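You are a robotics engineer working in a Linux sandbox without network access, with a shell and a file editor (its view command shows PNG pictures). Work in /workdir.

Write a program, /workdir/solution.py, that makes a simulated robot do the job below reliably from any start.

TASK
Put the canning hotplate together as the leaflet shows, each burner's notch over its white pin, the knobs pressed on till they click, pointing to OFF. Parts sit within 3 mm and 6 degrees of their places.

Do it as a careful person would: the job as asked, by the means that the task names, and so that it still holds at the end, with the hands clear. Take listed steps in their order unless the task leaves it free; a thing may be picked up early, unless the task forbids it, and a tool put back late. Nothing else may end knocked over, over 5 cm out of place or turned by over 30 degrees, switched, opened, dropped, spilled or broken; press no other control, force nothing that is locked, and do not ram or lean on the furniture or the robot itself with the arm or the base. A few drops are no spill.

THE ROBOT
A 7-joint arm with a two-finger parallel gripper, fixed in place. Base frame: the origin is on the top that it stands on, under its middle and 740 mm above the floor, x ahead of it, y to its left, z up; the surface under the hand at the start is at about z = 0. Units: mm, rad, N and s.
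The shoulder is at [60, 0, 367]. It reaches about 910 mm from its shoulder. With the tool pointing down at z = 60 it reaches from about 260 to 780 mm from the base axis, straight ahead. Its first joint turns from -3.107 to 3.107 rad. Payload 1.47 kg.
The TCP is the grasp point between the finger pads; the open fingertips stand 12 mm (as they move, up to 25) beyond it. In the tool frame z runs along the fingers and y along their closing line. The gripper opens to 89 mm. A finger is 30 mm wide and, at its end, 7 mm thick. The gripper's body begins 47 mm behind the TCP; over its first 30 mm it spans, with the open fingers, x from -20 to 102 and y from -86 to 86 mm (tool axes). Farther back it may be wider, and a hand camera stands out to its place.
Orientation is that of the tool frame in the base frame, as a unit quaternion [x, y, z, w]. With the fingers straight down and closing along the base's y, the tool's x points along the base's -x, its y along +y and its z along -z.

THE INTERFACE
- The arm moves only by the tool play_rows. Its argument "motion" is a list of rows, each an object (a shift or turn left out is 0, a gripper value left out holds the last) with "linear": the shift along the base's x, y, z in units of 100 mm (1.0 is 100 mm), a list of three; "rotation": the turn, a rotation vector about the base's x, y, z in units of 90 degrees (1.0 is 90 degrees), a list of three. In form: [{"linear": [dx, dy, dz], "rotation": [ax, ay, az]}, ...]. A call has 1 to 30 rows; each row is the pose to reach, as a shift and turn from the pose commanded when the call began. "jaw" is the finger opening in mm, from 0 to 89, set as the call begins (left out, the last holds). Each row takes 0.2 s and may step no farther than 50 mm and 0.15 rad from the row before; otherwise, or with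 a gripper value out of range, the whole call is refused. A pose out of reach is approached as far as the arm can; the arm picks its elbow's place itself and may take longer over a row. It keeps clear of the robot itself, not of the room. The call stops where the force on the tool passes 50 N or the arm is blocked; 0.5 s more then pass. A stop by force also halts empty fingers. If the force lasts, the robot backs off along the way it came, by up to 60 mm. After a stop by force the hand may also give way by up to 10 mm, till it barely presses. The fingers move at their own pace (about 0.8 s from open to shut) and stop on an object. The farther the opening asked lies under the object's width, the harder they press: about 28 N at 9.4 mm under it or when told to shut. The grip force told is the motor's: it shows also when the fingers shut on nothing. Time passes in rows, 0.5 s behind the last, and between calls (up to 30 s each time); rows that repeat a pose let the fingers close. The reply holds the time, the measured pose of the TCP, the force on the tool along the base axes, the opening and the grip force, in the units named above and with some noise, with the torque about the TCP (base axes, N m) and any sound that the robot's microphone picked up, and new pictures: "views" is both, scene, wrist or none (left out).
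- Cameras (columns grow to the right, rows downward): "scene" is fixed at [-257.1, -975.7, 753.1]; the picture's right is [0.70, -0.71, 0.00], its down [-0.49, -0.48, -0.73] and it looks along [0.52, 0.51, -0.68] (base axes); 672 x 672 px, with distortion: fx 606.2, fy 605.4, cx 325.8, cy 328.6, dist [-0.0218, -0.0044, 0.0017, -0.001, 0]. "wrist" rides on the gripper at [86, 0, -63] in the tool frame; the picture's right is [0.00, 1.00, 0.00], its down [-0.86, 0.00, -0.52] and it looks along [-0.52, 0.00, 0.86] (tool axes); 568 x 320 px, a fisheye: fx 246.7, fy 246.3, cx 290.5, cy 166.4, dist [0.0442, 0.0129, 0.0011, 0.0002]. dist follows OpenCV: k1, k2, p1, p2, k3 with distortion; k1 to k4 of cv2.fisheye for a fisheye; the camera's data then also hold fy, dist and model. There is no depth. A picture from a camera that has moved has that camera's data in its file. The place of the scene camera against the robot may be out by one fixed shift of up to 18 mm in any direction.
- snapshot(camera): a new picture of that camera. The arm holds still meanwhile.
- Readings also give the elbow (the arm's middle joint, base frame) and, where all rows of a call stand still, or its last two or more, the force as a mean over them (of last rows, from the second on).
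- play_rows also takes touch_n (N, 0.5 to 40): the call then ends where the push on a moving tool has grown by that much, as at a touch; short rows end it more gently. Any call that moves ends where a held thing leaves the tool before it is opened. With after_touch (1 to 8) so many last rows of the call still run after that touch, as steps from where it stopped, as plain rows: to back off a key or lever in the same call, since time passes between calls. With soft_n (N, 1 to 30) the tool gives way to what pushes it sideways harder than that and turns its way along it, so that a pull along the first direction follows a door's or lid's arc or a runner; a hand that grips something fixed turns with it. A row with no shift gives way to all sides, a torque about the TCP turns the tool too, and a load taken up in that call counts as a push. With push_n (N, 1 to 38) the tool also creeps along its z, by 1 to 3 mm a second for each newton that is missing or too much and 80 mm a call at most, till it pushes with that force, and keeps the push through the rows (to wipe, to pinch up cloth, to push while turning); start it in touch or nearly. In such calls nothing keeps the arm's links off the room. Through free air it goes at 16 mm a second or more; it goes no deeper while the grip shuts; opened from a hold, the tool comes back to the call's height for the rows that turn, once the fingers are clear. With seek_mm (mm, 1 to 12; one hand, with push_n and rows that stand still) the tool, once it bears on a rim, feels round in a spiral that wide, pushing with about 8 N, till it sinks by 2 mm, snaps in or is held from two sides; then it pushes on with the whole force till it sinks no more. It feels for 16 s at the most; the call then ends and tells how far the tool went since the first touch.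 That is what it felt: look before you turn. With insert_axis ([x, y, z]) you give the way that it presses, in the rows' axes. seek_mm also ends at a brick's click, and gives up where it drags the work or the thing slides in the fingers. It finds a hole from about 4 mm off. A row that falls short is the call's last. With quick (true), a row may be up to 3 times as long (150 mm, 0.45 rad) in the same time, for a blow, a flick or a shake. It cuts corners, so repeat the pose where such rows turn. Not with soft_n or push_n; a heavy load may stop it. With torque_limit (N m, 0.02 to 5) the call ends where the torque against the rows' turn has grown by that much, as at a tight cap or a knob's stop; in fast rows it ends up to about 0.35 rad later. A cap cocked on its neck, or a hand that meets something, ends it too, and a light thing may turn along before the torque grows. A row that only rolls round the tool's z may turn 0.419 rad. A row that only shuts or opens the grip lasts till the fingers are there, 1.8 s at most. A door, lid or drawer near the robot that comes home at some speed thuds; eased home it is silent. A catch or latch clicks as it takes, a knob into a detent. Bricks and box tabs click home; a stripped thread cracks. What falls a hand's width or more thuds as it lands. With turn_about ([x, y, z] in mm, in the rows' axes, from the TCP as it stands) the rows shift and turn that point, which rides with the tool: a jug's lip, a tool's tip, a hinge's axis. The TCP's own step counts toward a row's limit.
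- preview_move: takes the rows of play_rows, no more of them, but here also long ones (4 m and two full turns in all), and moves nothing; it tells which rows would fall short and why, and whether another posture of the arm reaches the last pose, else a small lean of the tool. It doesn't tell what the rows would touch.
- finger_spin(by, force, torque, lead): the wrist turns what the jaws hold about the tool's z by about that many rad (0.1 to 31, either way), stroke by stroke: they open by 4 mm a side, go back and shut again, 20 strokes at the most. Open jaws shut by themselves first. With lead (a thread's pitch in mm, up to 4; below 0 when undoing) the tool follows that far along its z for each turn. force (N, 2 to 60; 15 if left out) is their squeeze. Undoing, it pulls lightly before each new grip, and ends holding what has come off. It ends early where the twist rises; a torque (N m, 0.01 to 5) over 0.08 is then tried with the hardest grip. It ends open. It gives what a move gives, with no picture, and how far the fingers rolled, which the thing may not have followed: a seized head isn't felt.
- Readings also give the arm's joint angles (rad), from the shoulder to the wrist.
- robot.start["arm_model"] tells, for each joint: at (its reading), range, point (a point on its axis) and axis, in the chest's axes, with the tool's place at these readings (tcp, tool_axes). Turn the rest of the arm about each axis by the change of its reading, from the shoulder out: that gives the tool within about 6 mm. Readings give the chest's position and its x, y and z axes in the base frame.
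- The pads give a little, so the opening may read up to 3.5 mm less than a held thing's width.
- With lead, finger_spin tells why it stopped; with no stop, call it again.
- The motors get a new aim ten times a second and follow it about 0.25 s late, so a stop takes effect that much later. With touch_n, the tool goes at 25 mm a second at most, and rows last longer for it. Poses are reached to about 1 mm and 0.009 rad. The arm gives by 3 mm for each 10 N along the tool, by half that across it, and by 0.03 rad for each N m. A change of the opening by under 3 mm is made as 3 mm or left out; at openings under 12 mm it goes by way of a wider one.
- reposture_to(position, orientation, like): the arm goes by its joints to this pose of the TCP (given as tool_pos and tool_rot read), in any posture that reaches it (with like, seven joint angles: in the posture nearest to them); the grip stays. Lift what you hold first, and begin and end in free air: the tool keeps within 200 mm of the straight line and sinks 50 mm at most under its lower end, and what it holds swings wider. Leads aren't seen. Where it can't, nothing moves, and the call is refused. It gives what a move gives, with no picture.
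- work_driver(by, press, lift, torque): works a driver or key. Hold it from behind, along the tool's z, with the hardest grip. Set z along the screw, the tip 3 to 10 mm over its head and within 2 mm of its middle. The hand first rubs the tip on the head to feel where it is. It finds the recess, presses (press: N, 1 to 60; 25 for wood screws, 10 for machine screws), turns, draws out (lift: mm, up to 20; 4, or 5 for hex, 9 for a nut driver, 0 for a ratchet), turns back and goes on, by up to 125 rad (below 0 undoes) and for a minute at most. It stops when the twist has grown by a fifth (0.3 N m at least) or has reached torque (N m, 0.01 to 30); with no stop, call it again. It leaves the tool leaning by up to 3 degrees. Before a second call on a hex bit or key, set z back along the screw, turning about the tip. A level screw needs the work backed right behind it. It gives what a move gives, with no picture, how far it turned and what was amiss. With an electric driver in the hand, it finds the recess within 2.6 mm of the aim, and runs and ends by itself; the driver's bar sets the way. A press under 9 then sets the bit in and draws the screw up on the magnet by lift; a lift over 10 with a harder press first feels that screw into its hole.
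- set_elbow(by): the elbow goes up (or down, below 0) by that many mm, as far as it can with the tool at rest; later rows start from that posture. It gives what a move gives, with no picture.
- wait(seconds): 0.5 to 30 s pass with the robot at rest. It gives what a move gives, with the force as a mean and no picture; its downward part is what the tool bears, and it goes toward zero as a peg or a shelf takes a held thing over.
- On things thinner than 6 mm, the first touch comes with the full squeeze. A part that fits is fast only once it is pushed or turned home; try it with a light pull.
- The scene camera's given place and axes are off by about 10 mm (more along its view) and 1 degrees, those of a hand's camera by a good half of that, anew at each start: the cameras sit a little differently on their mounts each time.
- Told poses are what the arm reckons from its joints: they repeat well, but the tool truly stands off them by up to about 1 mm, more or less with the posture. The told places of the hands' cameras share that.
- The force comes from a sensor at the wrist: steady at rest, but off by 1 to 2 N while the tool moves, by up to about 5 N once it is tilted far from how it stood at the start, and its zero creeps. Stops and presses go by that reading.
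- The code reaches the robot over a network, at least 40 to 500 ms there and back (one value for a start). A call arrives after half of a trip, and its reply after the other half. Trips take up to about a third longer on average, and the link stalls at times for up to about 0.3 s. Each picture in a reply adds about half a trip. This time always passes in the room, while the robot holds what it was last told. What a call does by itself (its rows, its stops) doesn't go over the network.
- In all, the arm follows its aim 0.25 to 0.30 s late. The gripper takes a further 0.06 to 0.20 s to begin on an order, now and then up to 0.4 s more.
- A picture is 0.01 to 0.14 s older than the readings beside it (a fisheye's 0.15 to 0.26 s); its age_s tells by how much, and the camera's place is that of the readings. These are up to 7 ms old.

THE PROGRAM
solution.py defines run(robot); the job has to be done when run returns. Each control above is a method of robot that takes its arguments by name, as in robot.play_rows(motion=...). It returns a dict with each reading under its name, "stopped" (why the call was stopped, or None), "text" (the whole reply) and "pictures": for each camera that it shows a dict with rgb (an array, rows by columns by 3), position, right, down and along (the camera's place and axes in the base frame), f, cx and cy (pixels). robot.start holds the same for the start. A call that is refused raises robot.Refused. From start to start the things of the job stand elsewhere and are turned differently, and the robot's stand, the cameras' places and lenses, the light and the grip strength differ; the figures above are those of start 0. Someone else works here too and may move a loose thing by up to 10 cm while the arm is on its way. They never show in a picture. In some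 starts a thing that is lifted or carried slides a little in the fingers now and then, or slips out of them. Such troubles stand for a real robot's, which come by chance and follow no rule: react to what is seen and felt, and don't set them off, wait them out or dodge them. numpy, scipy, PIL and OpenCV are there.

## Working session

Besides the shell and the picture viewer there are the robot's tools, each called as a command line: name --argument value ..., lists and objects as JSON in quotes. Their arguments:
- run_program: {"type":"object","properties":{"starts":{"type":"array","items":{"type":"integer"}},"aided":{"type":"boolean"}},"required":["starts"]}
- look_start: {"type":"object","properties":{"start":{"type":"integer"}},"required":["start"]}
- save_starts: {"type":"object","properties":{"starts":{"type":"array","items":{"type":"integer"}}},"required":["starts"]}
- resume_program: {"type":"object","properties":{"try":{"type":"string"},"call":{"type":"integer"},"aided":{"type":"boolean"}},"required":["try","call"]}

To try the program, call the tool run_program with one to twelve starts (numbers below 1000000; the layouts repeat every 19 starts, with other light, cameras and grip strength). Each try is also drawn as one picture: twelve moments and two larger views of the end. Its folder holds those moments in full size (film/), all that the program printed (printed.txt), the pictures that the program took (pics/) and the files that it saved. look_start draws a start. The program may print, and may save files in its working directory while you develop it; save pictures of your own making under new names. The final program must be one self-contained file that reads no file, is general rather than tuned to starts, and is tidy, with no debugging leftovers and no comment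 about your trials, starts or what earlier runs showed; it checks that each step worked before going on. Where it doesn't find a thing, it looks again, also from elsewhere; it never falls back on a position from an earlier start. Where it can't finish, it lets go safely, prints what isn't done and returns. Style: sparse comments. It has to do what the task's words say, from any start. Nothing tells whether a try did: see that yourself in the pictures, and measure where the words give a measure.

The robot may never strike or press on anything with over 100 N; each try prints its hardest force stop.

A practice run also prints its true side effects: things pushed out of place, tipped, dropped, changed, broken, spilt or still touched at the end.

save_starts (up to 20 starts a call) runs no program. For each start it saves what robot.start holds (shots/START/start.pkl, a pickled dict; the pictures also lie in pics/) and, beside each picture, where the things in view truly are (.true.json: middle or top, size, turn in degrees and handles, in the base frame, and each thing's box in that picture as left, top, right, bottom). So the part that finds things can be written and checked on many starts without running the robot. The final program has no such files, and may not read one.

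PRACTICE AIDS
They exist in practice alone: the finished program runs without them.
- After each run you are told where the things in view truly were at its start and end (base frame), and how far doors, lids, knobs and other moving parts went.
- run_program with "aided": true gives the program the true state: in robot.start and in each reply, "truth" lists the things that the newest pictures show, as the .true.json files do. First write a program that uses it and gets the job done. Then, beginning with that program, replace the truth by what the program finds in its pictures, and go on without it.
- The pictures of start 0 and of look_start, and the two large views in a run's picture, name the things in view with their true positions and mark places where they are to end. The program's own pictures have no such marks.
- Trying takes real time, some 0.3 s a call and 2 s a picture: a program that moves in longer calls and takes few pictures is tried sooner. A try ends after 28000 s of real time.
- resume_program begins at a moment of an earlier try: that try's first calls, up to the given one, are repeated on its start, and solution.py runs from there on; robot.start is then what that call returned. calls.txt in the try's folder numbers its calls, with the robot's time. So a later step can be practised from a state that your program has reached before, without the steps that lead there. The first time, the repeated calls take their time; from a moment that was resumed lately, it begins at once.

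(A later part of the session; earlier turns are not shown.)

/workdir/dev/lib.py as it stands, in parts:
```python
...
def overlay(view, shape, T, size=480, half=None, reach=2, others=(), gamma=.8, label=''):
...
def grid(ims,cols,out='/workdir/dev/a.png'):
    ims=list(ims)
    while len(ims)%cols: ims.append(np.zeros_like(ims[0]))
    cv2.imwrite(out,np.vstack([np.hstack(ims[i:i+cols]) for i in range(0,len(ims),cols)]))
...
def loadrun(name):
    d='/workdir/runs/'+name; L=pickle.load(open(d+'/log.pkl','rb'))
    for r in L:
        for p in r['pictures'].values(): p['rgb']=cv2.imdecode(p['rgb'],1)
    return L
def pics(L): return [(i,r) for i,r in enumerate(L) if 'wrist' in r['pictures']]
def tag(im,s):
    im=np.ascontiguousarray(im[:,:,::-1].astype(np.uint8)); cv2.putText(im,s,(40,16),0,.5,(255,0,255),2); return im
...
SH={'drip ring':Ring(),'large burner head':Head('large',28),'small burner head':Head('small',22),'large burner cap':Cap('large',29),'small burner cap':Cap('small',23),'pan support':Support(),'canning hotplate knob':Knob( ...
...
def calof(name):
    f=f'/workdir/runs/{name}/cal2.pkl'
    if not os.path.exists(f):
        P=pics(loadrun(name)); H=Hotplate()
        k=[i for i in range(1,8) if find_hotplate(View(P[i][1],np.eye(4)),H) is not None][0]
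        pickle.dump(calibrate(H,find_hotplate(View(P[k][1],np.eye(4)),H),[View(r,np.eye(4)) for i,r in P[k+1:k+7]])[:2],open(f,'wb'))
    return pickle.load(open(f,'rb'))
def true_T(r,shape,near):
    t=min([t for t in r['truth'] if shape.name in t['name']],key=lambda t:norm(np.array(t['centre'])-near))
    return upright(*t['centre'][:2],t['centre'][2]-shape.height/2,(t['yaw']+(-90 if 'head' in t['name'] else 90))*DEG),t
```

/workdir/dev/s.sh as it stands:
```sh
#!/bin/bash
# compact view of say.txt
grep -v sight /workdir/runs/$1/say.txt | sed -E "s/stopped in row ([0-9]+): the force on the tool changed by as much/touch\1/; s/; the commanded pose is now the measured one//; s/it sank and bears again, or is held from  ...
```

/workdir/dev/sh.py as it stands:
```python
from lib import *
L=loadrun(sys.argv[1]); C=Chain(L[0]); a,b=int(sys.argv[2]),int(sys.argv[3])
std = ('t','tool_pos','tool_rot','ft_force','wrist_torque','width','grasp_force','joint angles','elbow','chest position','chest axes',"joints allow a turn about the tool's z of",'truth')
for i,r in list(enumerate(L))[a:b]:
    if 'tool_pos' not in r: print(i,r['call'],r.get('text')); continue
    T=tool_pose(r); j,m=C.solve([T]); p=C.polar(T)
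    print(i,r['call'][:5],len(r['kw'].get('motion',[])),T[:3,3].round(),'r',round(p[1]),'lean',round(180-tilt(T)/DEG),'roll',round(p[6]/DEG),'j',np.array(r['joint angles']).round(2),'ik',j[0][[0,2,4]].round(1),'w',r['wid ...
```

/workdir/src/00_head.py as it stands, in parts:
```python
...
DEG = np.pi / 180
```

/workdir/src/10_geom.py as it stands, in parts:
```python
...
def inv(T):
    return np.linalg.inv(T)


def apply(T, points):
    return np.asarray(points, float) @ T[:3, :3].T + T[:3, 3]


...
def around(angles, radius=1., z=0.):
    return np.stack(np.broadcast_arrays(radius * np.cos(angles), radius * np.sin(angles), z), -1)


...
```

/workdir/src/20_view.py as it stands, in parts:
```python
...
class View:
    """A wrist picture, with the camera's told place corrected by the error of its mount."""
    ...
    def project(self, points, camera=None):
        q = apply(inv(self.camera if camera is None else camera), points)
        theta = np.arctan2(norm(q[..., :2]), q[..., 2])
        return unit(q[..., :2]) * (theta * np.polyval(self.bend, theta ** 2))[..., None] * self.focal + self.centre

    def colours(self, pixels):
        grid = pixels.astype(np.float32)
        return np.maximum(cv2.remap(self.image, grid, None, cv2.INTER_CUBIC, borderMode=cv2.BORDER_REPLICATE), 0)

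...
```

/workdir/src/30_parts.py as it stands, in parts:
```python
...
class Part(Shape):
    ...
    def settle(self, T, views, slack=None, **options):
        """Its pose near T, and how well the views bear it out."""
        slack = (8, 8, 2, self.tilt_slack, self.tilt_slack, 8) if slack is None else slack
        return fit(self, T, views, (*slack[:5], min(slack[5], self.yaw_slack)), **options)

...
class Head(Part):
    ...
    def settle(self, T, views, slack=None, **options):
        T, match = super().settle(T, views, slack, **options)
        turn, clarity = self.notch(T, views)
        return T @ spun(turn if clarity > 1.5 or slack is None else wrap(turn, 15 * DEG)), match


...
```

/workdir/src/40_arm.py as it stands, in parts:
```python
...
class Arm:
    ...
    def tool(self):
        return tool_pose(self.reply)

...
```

```bash
cd /workdir; dev/s.sh 015_start0 200 | tail -16; echo; dev/s.sh 015_start8 200 | grep -A8 "plan large burner head"; dev/s.sh 015_start8 200 | tail -7; echo; dev/s.sh 015_start4 200 | tail -22;  grep "sight knob" runs/015_start17/say.txt | sed -n 1,16p
```

```text
[124 t249] hand m 0.66 [-0. 0.2 0.6 -6.2 -10.2 -1.5] plate 1.00 [0.1 0.2 0. 0. -0. 0.] [0.2, 0.2, -1.6] [-0.04, 0.02, 0.0] ERR [-1. -3.2 1.8] tilt 17
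[126 t253] down gap 4.3 [0.8 0.8 4.3 0.2 -0.1 -0.] touch11 [-0.3, -0.4, 0.0] [-0.05, -0.02, 0.01]
[127 t270] seek gap 2.0 ['mean force: [-1.7, -0.75, 6.44]', 'went: [0.8, -2.6, -2.4]']
[130 t275] sits small burner cap m 0.93 [-0.9 0.3 0.3 0.1 0.2 0.] ERR [-0.6 -0. 0.3] tilt 0
[133 t281] plan pan support cost 0.8 = 0.4 + 0.0 + 0.3 rolls -87 -127 lean 10
[135 t286] take pan support [355.5 66.3 3.7] tilt 3.7 m 0.99 n 3 moved [-0.2 0.1 0.2 0.1 0.1 -0.] ERR [-1. 0.5 -0.4] tilt 4 yaw 0.1
[137 t290] shut 5.9 27.8 None [-0.2 -0.3 0.4 -0.1 0.2 -0.3] [0.2, 0.5, -0.1]
[141 t298] hand m 0.97 [4. -0.5 -3.6 0.1 -4.6 -0.] plate 1.00 [0.3 0.2 -0.2 0. 0. 0.] [0.0, 0.6, -3.5] [-0.09, 0.14, -0.03] ERR [-0.1 0.6 -0.9] tilt 4 yaw -0.3
[143 t300] hand m 0.86 [0.4 -0. 0.2 -0.1 0. -0.1] plate 1.00 [-0.2 0.3 -0. -0. -0. -0.] [-0.2, 0.0, -3.3] [0.0, 0.14, 0.0] ERR [-0.8 0.5 -0.1] tilt 0 yaw -0.2
[144 t304] down gap -0.7 [0.6 0.1 -0.7 -0. -0. -0.1] touch15 [-0.2, 0.4, -3.2] [-0.07, 0.11, -0.02]
[147 t308] sits pan support m 0.89 [-0.1 0.7 -0.4 -0. -0. -0.] ERR [-0.3 -0. -0.5] tilt 0 yaw -0.1
[149 t312] plan pan support cost 1.0 = 0.2 + 0.3 + 0.3 rolls 23 66 lean 20
[151 t317] take pan support [389. -736. 3.6] tilt 3.6 m 1.00 n 3 moved [-0.1 0.1 0. 0.1 0.1 -0.] ERR [-0.8 -0. -0.5] tilt 4 yaw 0.1
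[153 t322] shut 5.9 27.5 None [-0. -0.4 0.1 -0.2 -0.1 -0.] [0.3, 0.0, -0.1]
[156 t328] hand m 0.23 [3.3 -1.5 -2.9 -0.7 -3.4 -0.1] plate 0.76 [-0.1 -0.2 -0. -0. 0. 0.] [-0.4, -0.5, 0.1] [-0.05, -0.21, -0.06] ERR [4.3 1.6 8.9] tilt 18 yaw -0.1
[157 t330] TROUBLE the pan support could not be carried (out of reach)

[58 t129] plan large burner head cost 1.1 = 0.5 + 0.0 + 0.6 rolls 57 45 lean 0
[60 t133] take large burner head [304.1 -628. 8.] tilt 1.4 m 0.89 n 3 moved [0.1 0.5 -0.9 1.9 -0.4 0.2] ERR [-0.6 -1.1 0.] tilt 0 yaw 0.2
[62 t138] shut 55.1 27.9 None [0.1 -0.5 0.4 0.2 -0.2 0.3] [-0.2, -0.1, 0.8]
[65 t143] hand m 0.95 [-0.3 0.7 0.5 0.7 1.5 -0.9] plate 0.94 [-0.2 0.1 0.2 -0. 0. 0.] [-0.1, 0.0, -2.0] [0.0, -0.01, 0.0] ERR [-0.7 -0.9 -0.3] tilt 2 yaw -1.4
[67 t146] hand m 0.88 [0.1 0. -0.3 -0.8 -0.3 -0.2] plate 0.92 [-0.2 -0.2 0.1 -0. -0. 0.1] [-0.3, 0.0, -1.9] [-0.01, -0.03, 0.01] ERR [-0.8 -0.6 -0.6] tilt 0 yaw -1.8
[68 t148] down gap 7.4 [0.4 0.4 7.4 -0.3 -0.3 -0.2] touch11 [-0.2, 0.0, -2.2] [-0.01, -0.03, 0.0]
[69 t166] seek gap -2.9 ['mean force: [-0.61, 0.07, 5.23]', 'went: [1.4, 0.3, -2.4]']
[72 t170] sits large burner head m 0.68 [0.8 0.1 -0.8 0.6 -0.4 3.7] ERR [-1.1 -0.9 -0.4] tilt 0 yaw 1.2
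[74 t175] plan small burner head cost 2.6 = 1.3 + 0.0 + 0.9 rolls 32 -105 lean 12
[114 t256] plan small burner cap cost 0.7 = 0.0 + 0.1 + 0.6 rolls -59 -60 lean 0
[116 t263] take small burner cap [379.6 -581. 8.2] tilt 0.3 m 1.00 n 3 moved [0. 0.3 0.4 0.8 -0.5 0.] ERR [-0.3 -1. 0.2] tilt 0
[118 t268] shut 45.5 27.8 None [-0.1 0.3 -0.7 0.1 -0. 0.4] [-0.1, 0.2, 0.2]
[121 t273] hand m 0.84 [-0. 0.1 -0.7 0.1 0.5 -0.] plate 0.99 [-0.1 0.1 -0.1 0. 0. 0.] [-0.2, 0.5, -0.8] [-0.08, -0.02, 0.01] ERR [0.2 -0.9 0.7] tilt 0
[123 t275] hand m 0.46 [1.8 1.2 0.5 -1.2 5.4 -0.] plate 1.00 [0.2 0.2 -0. 0. 0. -0.] [-0.2, 0.2, -1.2] [-0.05, -0.03, 0.01] ERR [-0.7 -3.2 0.9] tilt 1
[125 t277] hand m 0.69 [7.8 -2.5 14. 0.1 -12.1 -0.2] plate 1.00 [-0.2 0.3 -0. 0. 0. 0.] [0.3, 0.2, -1.4] [-0.04, 0.04, 0.01] ERR [-5.7 -7.2 14.7] tilt 7
[126 t279] TROUBLE the small burner cap could not be carried (out of reach)

[97 t193] hand m 0.64 [-1.2 -1.1 -4.2 -1. 11.9 -0.3] plate 1.00 [1.1 0.1 0.2 -0.1 -0. -0.] [0.4, -0.3, -2.0] [0.04, 0.06, 0.02] ERR [1.7 -0.4 -5.4] tilt 5
[99 t196] hand m 0.64 [-0.5 0.4 7.4 0.7 -9.6 0.2] plate 1.00 [0.9 0.1 -0. -0. -0. 0.] [0.0, 0.2, -2.2] [-0.03, 0.0, 0.04] ERR [0.6 -0.9 2.6] tilt 17
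[101 t198] hand m 0.67 [-1.3 -0.6 -6.1 -2.7 11.3 -0.5] plate 1.00 [0.9 0.1 0.4 -0. -0. 0.] [0.0, -0.3, -1.9] [0.03, 0.0, 0.02] ERR [0.9 -0.2 -4.1] tilt 8
[103 t200] hand m 0.63 [0.6 1.1 10.4 2.8 -12. 0.5] plate 1.00 [1. -0.3 0.1 -0. -0. 0.] [0.0, 0.1, -2.1] [-0.01, 0.0, 0.04] ERR [0.2 -0.4 5.9] tilt 18
[105 t203] down gap 9.6 [-0.6 0.1 9.5 0.2 -0.1 0.2] touch6 a [0.4, -0.1, -1.9] [0.04, 0.07, 0.03]
[106 t220] seek gap 5.6 ['mean force: [-0.75, 0.51, 5.91]', 'went: [0.5, 1.8, -2.4]']
[108 t222] hand m 0.70 [3.9 -1.6 0.1 3.4 -4.4 0.5] plate 1.00 [0.8 -0. 0.2 -0.1 -0. 0.] [0.2, -0.2, -2.0] [0.04, 0.03, 0.02] ERR [1. 4.8 6.] tilt 1
[110 t224] hand m 0.59 [0. -0.3 -0.7 1.2 1.7 -0.1] plate 1.00 [0.5 0.1 0.2 -0.1 0. 0.] [0.1, -0.2, -1.9] [0.04, 0.03, 0.02] ERR [0.9 5. 4.9] tilt 6
[112 t226] hand m 0.58 [-2.4 0.5 -2.9 -1.5 4.9 -0.6] plate 1.00 [0.5 0.2 0.1 -0.1 0. 0.] [0.3, -0.1, -2.1] [0.03, 0.06, 0.02] ERR [0. 4. 2.4] tilt 6
[114 t228] hand m 0.53 [-0.8 -0.2 -1. -1.7 0.1 -0.3] plate 1.00 [0.9 0. 0.1 -0.1 0. 0.] [0.2, -0.3, -2.2] [0.04, 0.03, 0.03] ERR [0.4 2.2 2.3] tilt 5
[115 t230] down gap 6.4 [0.4 -0.4 6.4 0.1 -0.2 -0.2] touch8 a [0.1, -0.3, -2.0] [0.05, 0.01, 0.04]
[116 t248] seek gap 1.0 ['mean force: [0.19, 0.17, 5.51]', 'went: [-0.4, 0.5, -1.6]']
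[119 t252] sits large burner cap m 0.87 [-0.6 2. 0.5 0.1 -0.3 -0.] ERR [0.2 0.1 1.1] tilt 0
[122 t258] plan small burner cap cost 0.6 = 0.0 + 0.0 + 0.5 rolls -116 -112 lean 0
[125 t268] take small burner cap [450.1 -138.4 8.8] tilt 0.3 m 1.00 n 3 moved [0. -0.2 -0.8 0.6 -0.3 0.] ERR [-0.9 -0.4 0.8] tilt 0
[127 t273] shut 45.4 27.8 None [-0.4 -0.6 0.1 -0.3 0.2 0.2] [0.2, -0.3, 0.5]
[130 t278] hand m 0.89 [-0.4 -0.9 0.4 0.6 0.6 -0.] plate 1.00 [-0.8 0.5 -0.1 -0. -0. -0.] [0.1, -0.2, -1.0] [0.03, 0.02, 0.02] ERR [-1.1 0.6 1.4] tilt 1
[132 t280] hand m 0.60 [-2. -0.3 -3.5 0. 11.1 -0.1] plate 1.00 [-1. 0.2 -0.2 -0. -0. -0.] [0.0, -0.3, -1.0] [0.06, 0.0, 0.0] ERR [-0.4 0.6 -2.7] tilt 1
[134 t282] hand m 0.63 [1.1 -0.1 8.7 -1. -3.3 -0.2] plate 1.00 [-0.9 0.2 -0.1 0. -0. 0.] [-0.1, -1.1, -0.9] [0.17, -0.02, -0.01] ERR [-0.9 -0.3 5.9] tilt 11
[136 t284] hand m 0.53 [3.3 -0.5 5.5 0.7 -1.8 0.1] plate 0.99 [-0.9 0.3 -0.1 -0. -0. 0.] [0.0, -1.0, -0.8] [0.16, 0.0, 0.0] ERR [-2.8 -3.8 11.] tilt 8
[138 t286] hand m 0.59 [5.7 0.5 7.4 -1.1 -4.8 -0.1] plate 1.00 [-1.1 0.2 -0.2 -0. -0.1 0.] [-1.9, -5.0, 2.2] [0.04, 0.04, 0.0] ERR [-3. -8.9 18.8] tilt 6
[139 t287] TROUBLE the small burner cap could not be carried (out of reach)
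[19 t45]    sight knob [  30.7 -581.     0.3] tilt 16 m 0.75 n 1 ERR [ 2.1 -1.1 -0.2] tilt 0 yaw 13.2
[22 t57]    sight knob [178.6 -81.9   1.3] tilt 0 m 1.00 n 1 ERR [-1.4 -1.8 -6.7] tilt 0 yaw 2.3
[25 t68]    sight knob [180.3 -79.9   9. ] tilt 1 m 1.00 n 2 ERR [0.4 0.2 1. ] tilt 0 yaw -0.1
[41 t107]    sight knob [  32.1 -581.1    4.8] tilt 21 m 0.90 n 2 ERR [ 3.1 -3.7  3.9] tilt 0 yaw 5.6
[89 t230]    sight knob [180.4 -79.8   9.7] tilt 4 m 1.00 n 3 ERR [1.1 0.6 1.7] tilt 0 yaw 104.8
[171 t436]    sight knob [179.9 -80.6   1.1] tilt 2 m 1.00 n 1 ERR [-0.3 -0.2 -6.9] tilt 0 yaw -1.4
[175 t450]    sight knob [180.1 -80.4   1.4] tilt 2 m 1.00 n 1 ERR [-0.3  0.  -6.6] tilt 0 yaw -3.2
[179 t464]    sight knob [180.  -80.4   1.3] tilt 2 m 1.00 n 1 ERR [-0.3 -0.1 -6.7] tilt 0 yaw -0.8
[184 t482]    sight knob [  31.5 -580.5   -0.2] tilt 1 m 0.93 n 3 ERR [-0.4  0.5 -0.2] tilt 0 yaw 1.9
[201 t526]    sight knob [179.8 -80.7   8.8] tilt 2 m 1.00 n 1 ERR [-0.6 -0.3  0.8] tilt 0 yaw -4.7
[205 t540]    sight knob [179.9 -80.8   1.2] tilt 9 m 0.96 n 1 ERR [-0.5  1.2 -6.9] tilt 0 yaw -25.1
[209 t554]    sight knob [179.9 -80.2   8.7] tilt 2 m 1.00 n 1 ERR [-0.5 -0.4  0.7] tilt 0 yaw 3.3
[213 t568]    sight knob [180.  -80.1   0.5] tilt 1 m 1.00 n 1 ERR [-0.4 -0.2 -7.5] tilt 0 yaw 1.0
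[217 t582]    sight knob [179.8 -80.2   1.1] tilt 1 m 1.00 n 1 ERR [-0.4  0.1 -6.9] tilt 0 yaw -0.2
[221 t596]    sight knob [179.8 -80.4   1.3] tilt 4 m 0.99 n 1 ERR [-0.7  0.3 -6.8] tilt 0 yaw -4.6
[227 t614]    sight knob [179.8 -80.1   8.8] tilt 1 m 1.00 n 1 ERR [-0.4 -0.2  0.8] tilt 0 yaw 1.0
```

```bash
cd /workdir/dev; python3 - <<'E'
from lib import *
ims=[]
for n,ids,nm in (('015_start17',(97,99,120,122),None),):
    L=loadrun(n); plate,mount=calof(n)
    for i in ids:
        S=SH['large burner cap' if i<110 else 'small burner cap']
        v=View(L[i],mount); T,t=true_T(L[i],S,v.tool[:3,3])
        ims.append(overlay(v,S,T,426,half=90,gamma=.6,label=str(i)))
a=np.hstack(ims)
P=[(i,r) for i,r in pics(L) if 166<i<182]; print([i for i,r in P])
b=np.hstack([tag(View(r,mount).image,str(i)) for i,r in P[:3]])
cv2.imwrite('a.png',np.vstack([a,b]))
E
```

```text
[169, 171, 173, 175, 177, 179, 181]
```

View /workdir/dev/a.png

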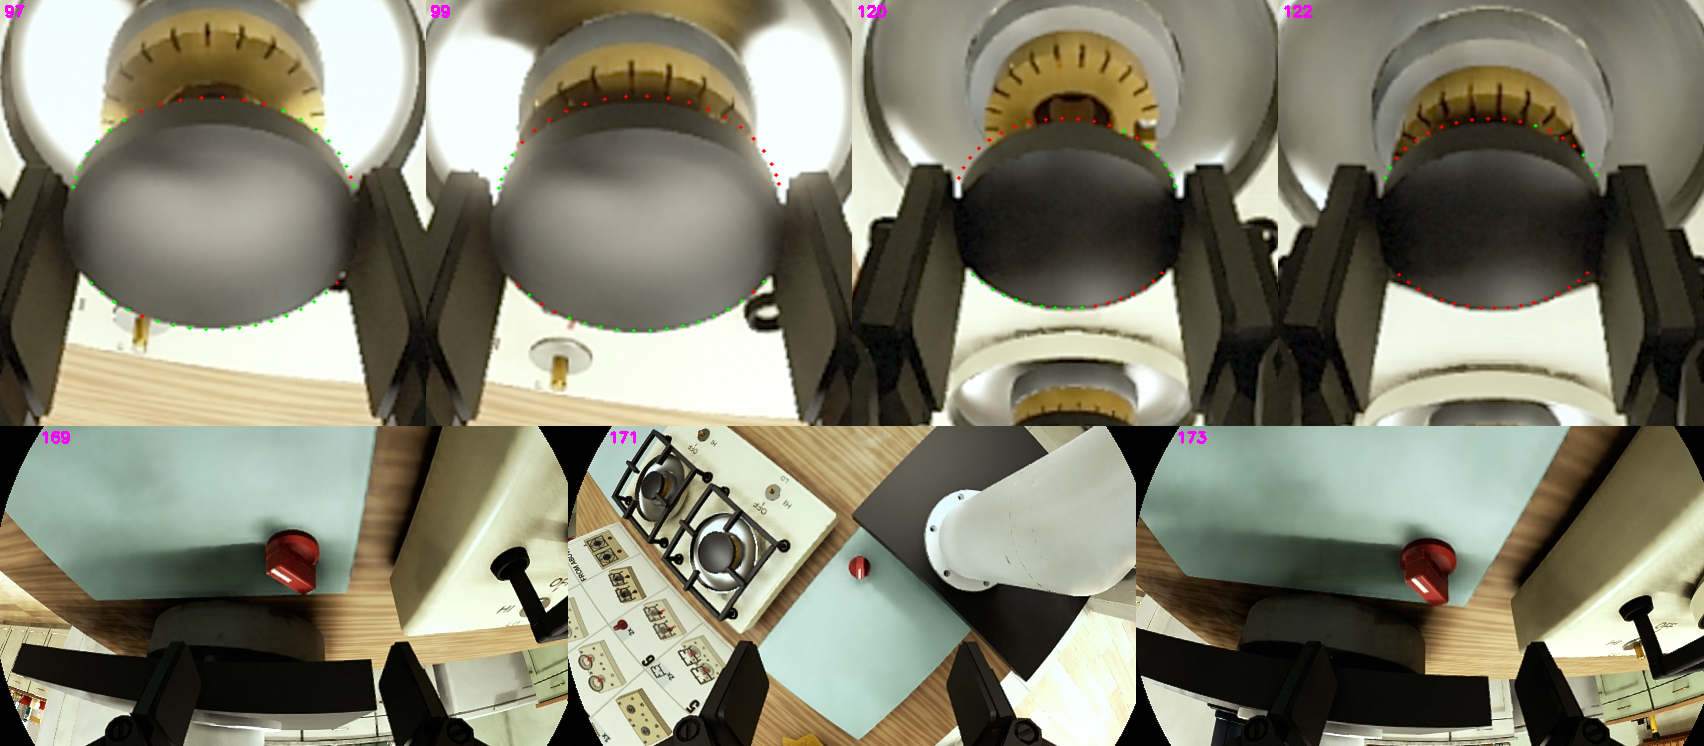

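```bash
cd /workdir; dev/s.sh 015_start0 130 | grep -E "hand|TROUB" | head -24; cd dev; python3 sh.py 015_start0 152 158 | cut -c1-200;  python3 - <<'E'
from lib import *
L=loadrun('015_start0')
for i in list(range(137,144))+list(range(153,158)): print(i,L[i]['ft_force'],L[i]['wrist_torque'],L[i]['width'],L[i]['grasp_force'],[(t['centre'],t['tilt']) for t in L[i].get('truth',[]) if 'support' in t['name']])
ims=[]
for n,ids,nm in (('015_start17',(92,97,115,120),None),):
    L=loadrun(n); plate,mount=calof(n)
    for i in ids:
        S=SH['large burner cap' if i<110 else 'small burner cap']
        v=View(L[i],mount); T,t=true_T(L[i],S,v.tool[:3,3]); T,m=S.settle(T,[v],(1,1,.3,.3,.3,1),reaches=(3,2))
        a0=np.arctan2(*apply(inv(T),v.eye)[1::-1]); a=a0+np.arange(-180,180,.5)*DEG; zz=np.arange(20,2,-.1)
        im=v.colours(v.project(apply(T,around(a,S.radius,zz[:,None]))))
        im=np.ascontiguousarray((255*(np.clip(im,0,255)/255)**.6).astype(np.uint8)[:,:,::-1])
        for z in (5.7,13.7): im[int((20-z)*10),::12]=(0,0,255)
        ims.append(im)
grid(ims,2)
E
```

```text
[32 t74] hand m 0.91 [1.4 0.1 -3.6 0.8 -3.1 0.] plate 1.00 [-0.2 0.2 0.1 0. 0. 0.] [-0.3, 0.2, -0.9] [-0.07, -0.09, 0.0] ERR [-0.8
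[34 t76] hand m 0.90 [0.1 0.2 -0.3 0.1 -0. -0.] plate 1.00 [-0.1 0.3 -0. 0. 0. 0.] [-0.2, 0.0, -0.9] [-0.03, -0.05, 0.01] ERR [0. 
[47 t107] hand m 0.85 [1.1 1.2 0.7 -0.1 -0.1 0.] plate 1.00 [-0.2 0.2 0.2 -0. -0. -0.] [-0.2, 0.1, -1.3] [0.0, -0.08, 0.01] ERR [0
[49 t109] hand m 0.89 [-0.5 0.5 0.2 0.7 0.3 -0.] plate 1.00 [-0.1 0.3 0. -0. 0. -0.1] [0.2, 0.1, -1.0] [0.02, -0.01, 0.01] ERR [-0
[62 t137] hand m 0.95 [0.2 -0.1 -0.2 -0. 0.6 0.] plate 0.96 [-0.1 -0.2 0.3 -0. -0. 0.] [0.0, 0.1, -2.6] [-0.02, 0.0, 0.0] ERR [-0.
[64 t139] hand m 0.90 [0.2 -0. -0.2 -0.1 0.3 -0.7] plate 0.91 [-0.2 -0.2 0.2 -0. -0. 0.] [-0.2, 0.2, -2.5] [-0.04, -0.03, 0.01] ER
[77 t165] hand m 0.95 [1.3 -0.5 -0.2 -0.7 -3.2 4.1] plate 0.94 [0.1 -0.1 0. -0. -0. -0.] [0.0, -0.2, -1.4] [0.02, -0.01, 0.0] ERR 
[79 t168] hand m 0.92 [-0.5 0.3 0.6 0.6 0.8 0.1] plate 0.96 [0.1 -0. -0. -0. -0. -0.] [-0.1, 0.0, -1.7] [0.0, -0.01, 0.01] ERR [-0
[92 t196] hand m 0.80 [-0.2 0. -0.9 -0.7 0.8 -0.] plate 0.97 [0.1 -0. 0.4 -0.1 -0. -0.] [-0.2, -0.1, -2.3] [0.01, -0.04, 0.01] ERR
[94 t198] hand m 0.69 [-1. -0.8 -3.8 0.6 14.7 0.2] plate 1.00 [0.2 -0.3 0.1 -0. -0. -0.] [-0.1, -0.1, -2.1] [0.01, -0.02, 0.0] ERR
[96 t201] hand m 0.74 [-0.9 1.1 8.3 0.5 -9.2 0.1] plate 1.00 [-0. -0.1 0.2 -0. -0. 0.] [-0.2, 0.0, -2.2] [0.0, -0.03, 0.0] ERR [-0
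[98 t203] hand m 0.69 [-1.7 -0.1 -6.5 -2.2 13.4 -0.3] plate 1.00 [0.2 0. 0.1 -0. -0. -0.] [0.1, -0.2, -2.1] [0.03, -0.01, 0.01] ER
[100 t205] hand m 0.79 [1.1 -0.7 2.6 0.5 -19.8 -0.5] plate 1.00 [0.3 -0.2 0.1 -0. -0. 0.] [0.0, -0.1, -2.4] [0.03, 0.0, 0.0] ERR [
[116 t239] hand m 0.75 [-0.6 -0.5 -0.5 0.6 0.6 -0.] plate 1.00 [0.1 0.3 -0.1 0. 0. 0.] [-0.1, 0.1, -1.5] [0.0, -0.02, 0.01] ERR [0
[118 t241] hand m 0.50 [1.1 1. -0.9 -0.3 19.3 -0.2] plate 1.00 [-0.1 0.3 0. 0. 0. 0.] [-0.1, 0.2, -1.4] [-0.05, -0.03, 0.0] ERR [-
[120 t244] hand m 0.81 [-1.2 -0.6 1.1 1. -19.4 0.4] plate 1.00 [0.3 0.2 0.3 0. 0. 0.] [0.0, -0.2, -1.3] [0.02, -0.01, -0.01] ERR [
[122 t246] hand m 0.55 [2.2 0.5 0. 0.6 16.1 -0.4] plate 1.00 [0.1 0.3 0.1 0. -0. -0.] [-0.1, 0.1, -1.2] [-0.01, -0.02, 0.01] ERR [
[124 t249] hand m 0.66 [-0. 0.2 0.6 -6.2 -10.2 -1.5] plate 1.00 [0.1 0.2 0. 0. -0. 0.] [0.2, 0.2, -1.6] [-0.04, 0.02, 0.0] ERR [-1
[141 t298] hand m 0.97 [4. -0.5 -3.6 0.1 -4.6 -0.] plate 1.00 [0.3 0.2 -0.2 0. 0. 0.] [0.0, 0.6, -3.5] [-0.09, 0.14, -0.03] ERR [-
[143 t300] hand m 0.86 [0.4 -0. 0.2 -0.1 0. -0.1] plate 1.00 [-0.2 0.3 -0. -0. -0. -0.] [-0.2, 0.0, -3.3] [0.0, 0.14, 0.0] ERR [-0
[156 t328] hand m 0.23 [3.3 -1.5 -2.9 -0.7 -3.4 -0.1] plate 0.76 [-0.1 -0.2 -0. -0. 0. 0.] [-0.4, -0.5, 0.1] [-0.05, -0.21, -0.06]
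[157 t330] TROUBLE the pan support could not be carried (out of reach)
152 play_ 10 [ 359. -706.   65.] r 767 lean 16 roll 23 j [-1.2   1.31 -0.    0.8   0.17  0.78 -0.53] ik [-1.2  0.1  0.1] w 19.2 []
153 play_ 1 [ 359. -706.   65.] r 767 lean 16 roll 23 j [-1.19  1.3  -0.01  0.81  0.17  0.77 -0.53] ik [-1.2  0.1  0.1] w 5.9 ['mean force: [0.1, 0.07, -0.02]']
154 play_ 4 [ 359. -706.   77.] r 767 lean 16 roll 23 j [-1.19  1.28 -0.01  0.82  0.17  0.79 -0.53] ik [-1.2  0.1  0.1] w 5.9 []
155 play_ 14 [ 243. -417.  149.] r 455 lean 21 roll 66 j [-1.54  0.24  0.29  2.38  0.6   0.49 -1.78] ik [-1.4  0.1  0.7] w 5.9 []
156 play_ 1 [ 243. -416.  148.] r 455 lean 21 roll 66 j [-1.54  0.24  0.29  2.38  0.6   0.49 -1.79] ik [-1.4  0.1  0.7] w 5.9 ['mean force: [-0.4, -0.35, 0.12]']
157 play_ 3 [ 237. -419.  132.] r 455 lean 23 roll 67 j [-1.58  0.29  0.32  2.38  0.7   0.46 -1.91] ik [-1.4  0.2  0.8] w 5.9 []
137 [0.2, 0.5, -0.1] [-0.12, -0.15, 0.03] 5.9 27.8 [([358.0, 66.0, 28.0], 4), ([391.0, -737.0, 28.0], 4)]
138 [0.1, 0.1, -3.5] [-0.16, 0.0, 0.0] 5.9 27.9 [([357.0, 66.0, 41.0], 4), ([391.0, -737.0, 28.0], 4)]
139 [-0.1, 0.7, -4.0] [-0.15, 0.15, -0.02] 5.9 27.8 [([301.0, -183.0, 136.0], 3), ([391.0, -737.0, 28.0], 4)]
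140 [-0.1, 0.6, -3.6] [-0.08, 0.13, -0.02] 5.9 27.7 [([288.0, -244.0, 109.0], 4), ([391.0, -737.0, 28.0], 4)]
141 [0.0, 0.6, -3.5] [-0.09, 0.14, -0.03] 5.9 27.8 [([288.0, -244.0, 109.0], 4), ([391.0, -737.0, 28.0], 4)]
142 [-0.2, 0.1, -3.3] [-0.02, 0.13, 0.0] 5.9 27.5 [([291.0, -244.0, 94.0], 0), ([391.0, -737.0, 28.0], 4)]
143 [-0.2, 0.0, -3.3] [0.0, 0.14, 0.0] 5.9 27.5 [([291.0, -244.0, 94.0], 0), ([391.0, -737.0, 28.0], 4)]
153 [0.3, 0.0, -0.1] [-0.12, -0.17, 0.03] 5.9 27.5 [([290.0, -244.0, 82.0], 0), ([391.0, -737.0, 28.0], 4)]
154 [-0.2, 0.4, -3.7] [0.06, 0.07, -0.01] 5.9 27.7 [([290.0, -244.0, 82.0], 0), ([391.0, -737.0, 40.0], 4)]
155 [-0.2, 0.1, 0.0] [-0.04, -0.27, 0.0] 5.9 27.6 [([290.0, -244.0, 82.0], 0), ([284.0, -417.0, 102.0], 19)]
156 [-0.4, -0.5, 0.1] [-0.05, -0.21, -0.06] 5.9 27.5 [([290.0, -244.0, 82.0], 0), ([283.0, -417.0, 102.0], 18)]
157 [-10.4, 0.5, 5.1] [0.05, -0.04, 0.04] 5.9 28.4 [([290.0, -244.0, 82.0], 0), ([282.0, -419.0, 92.0], 8)]
```

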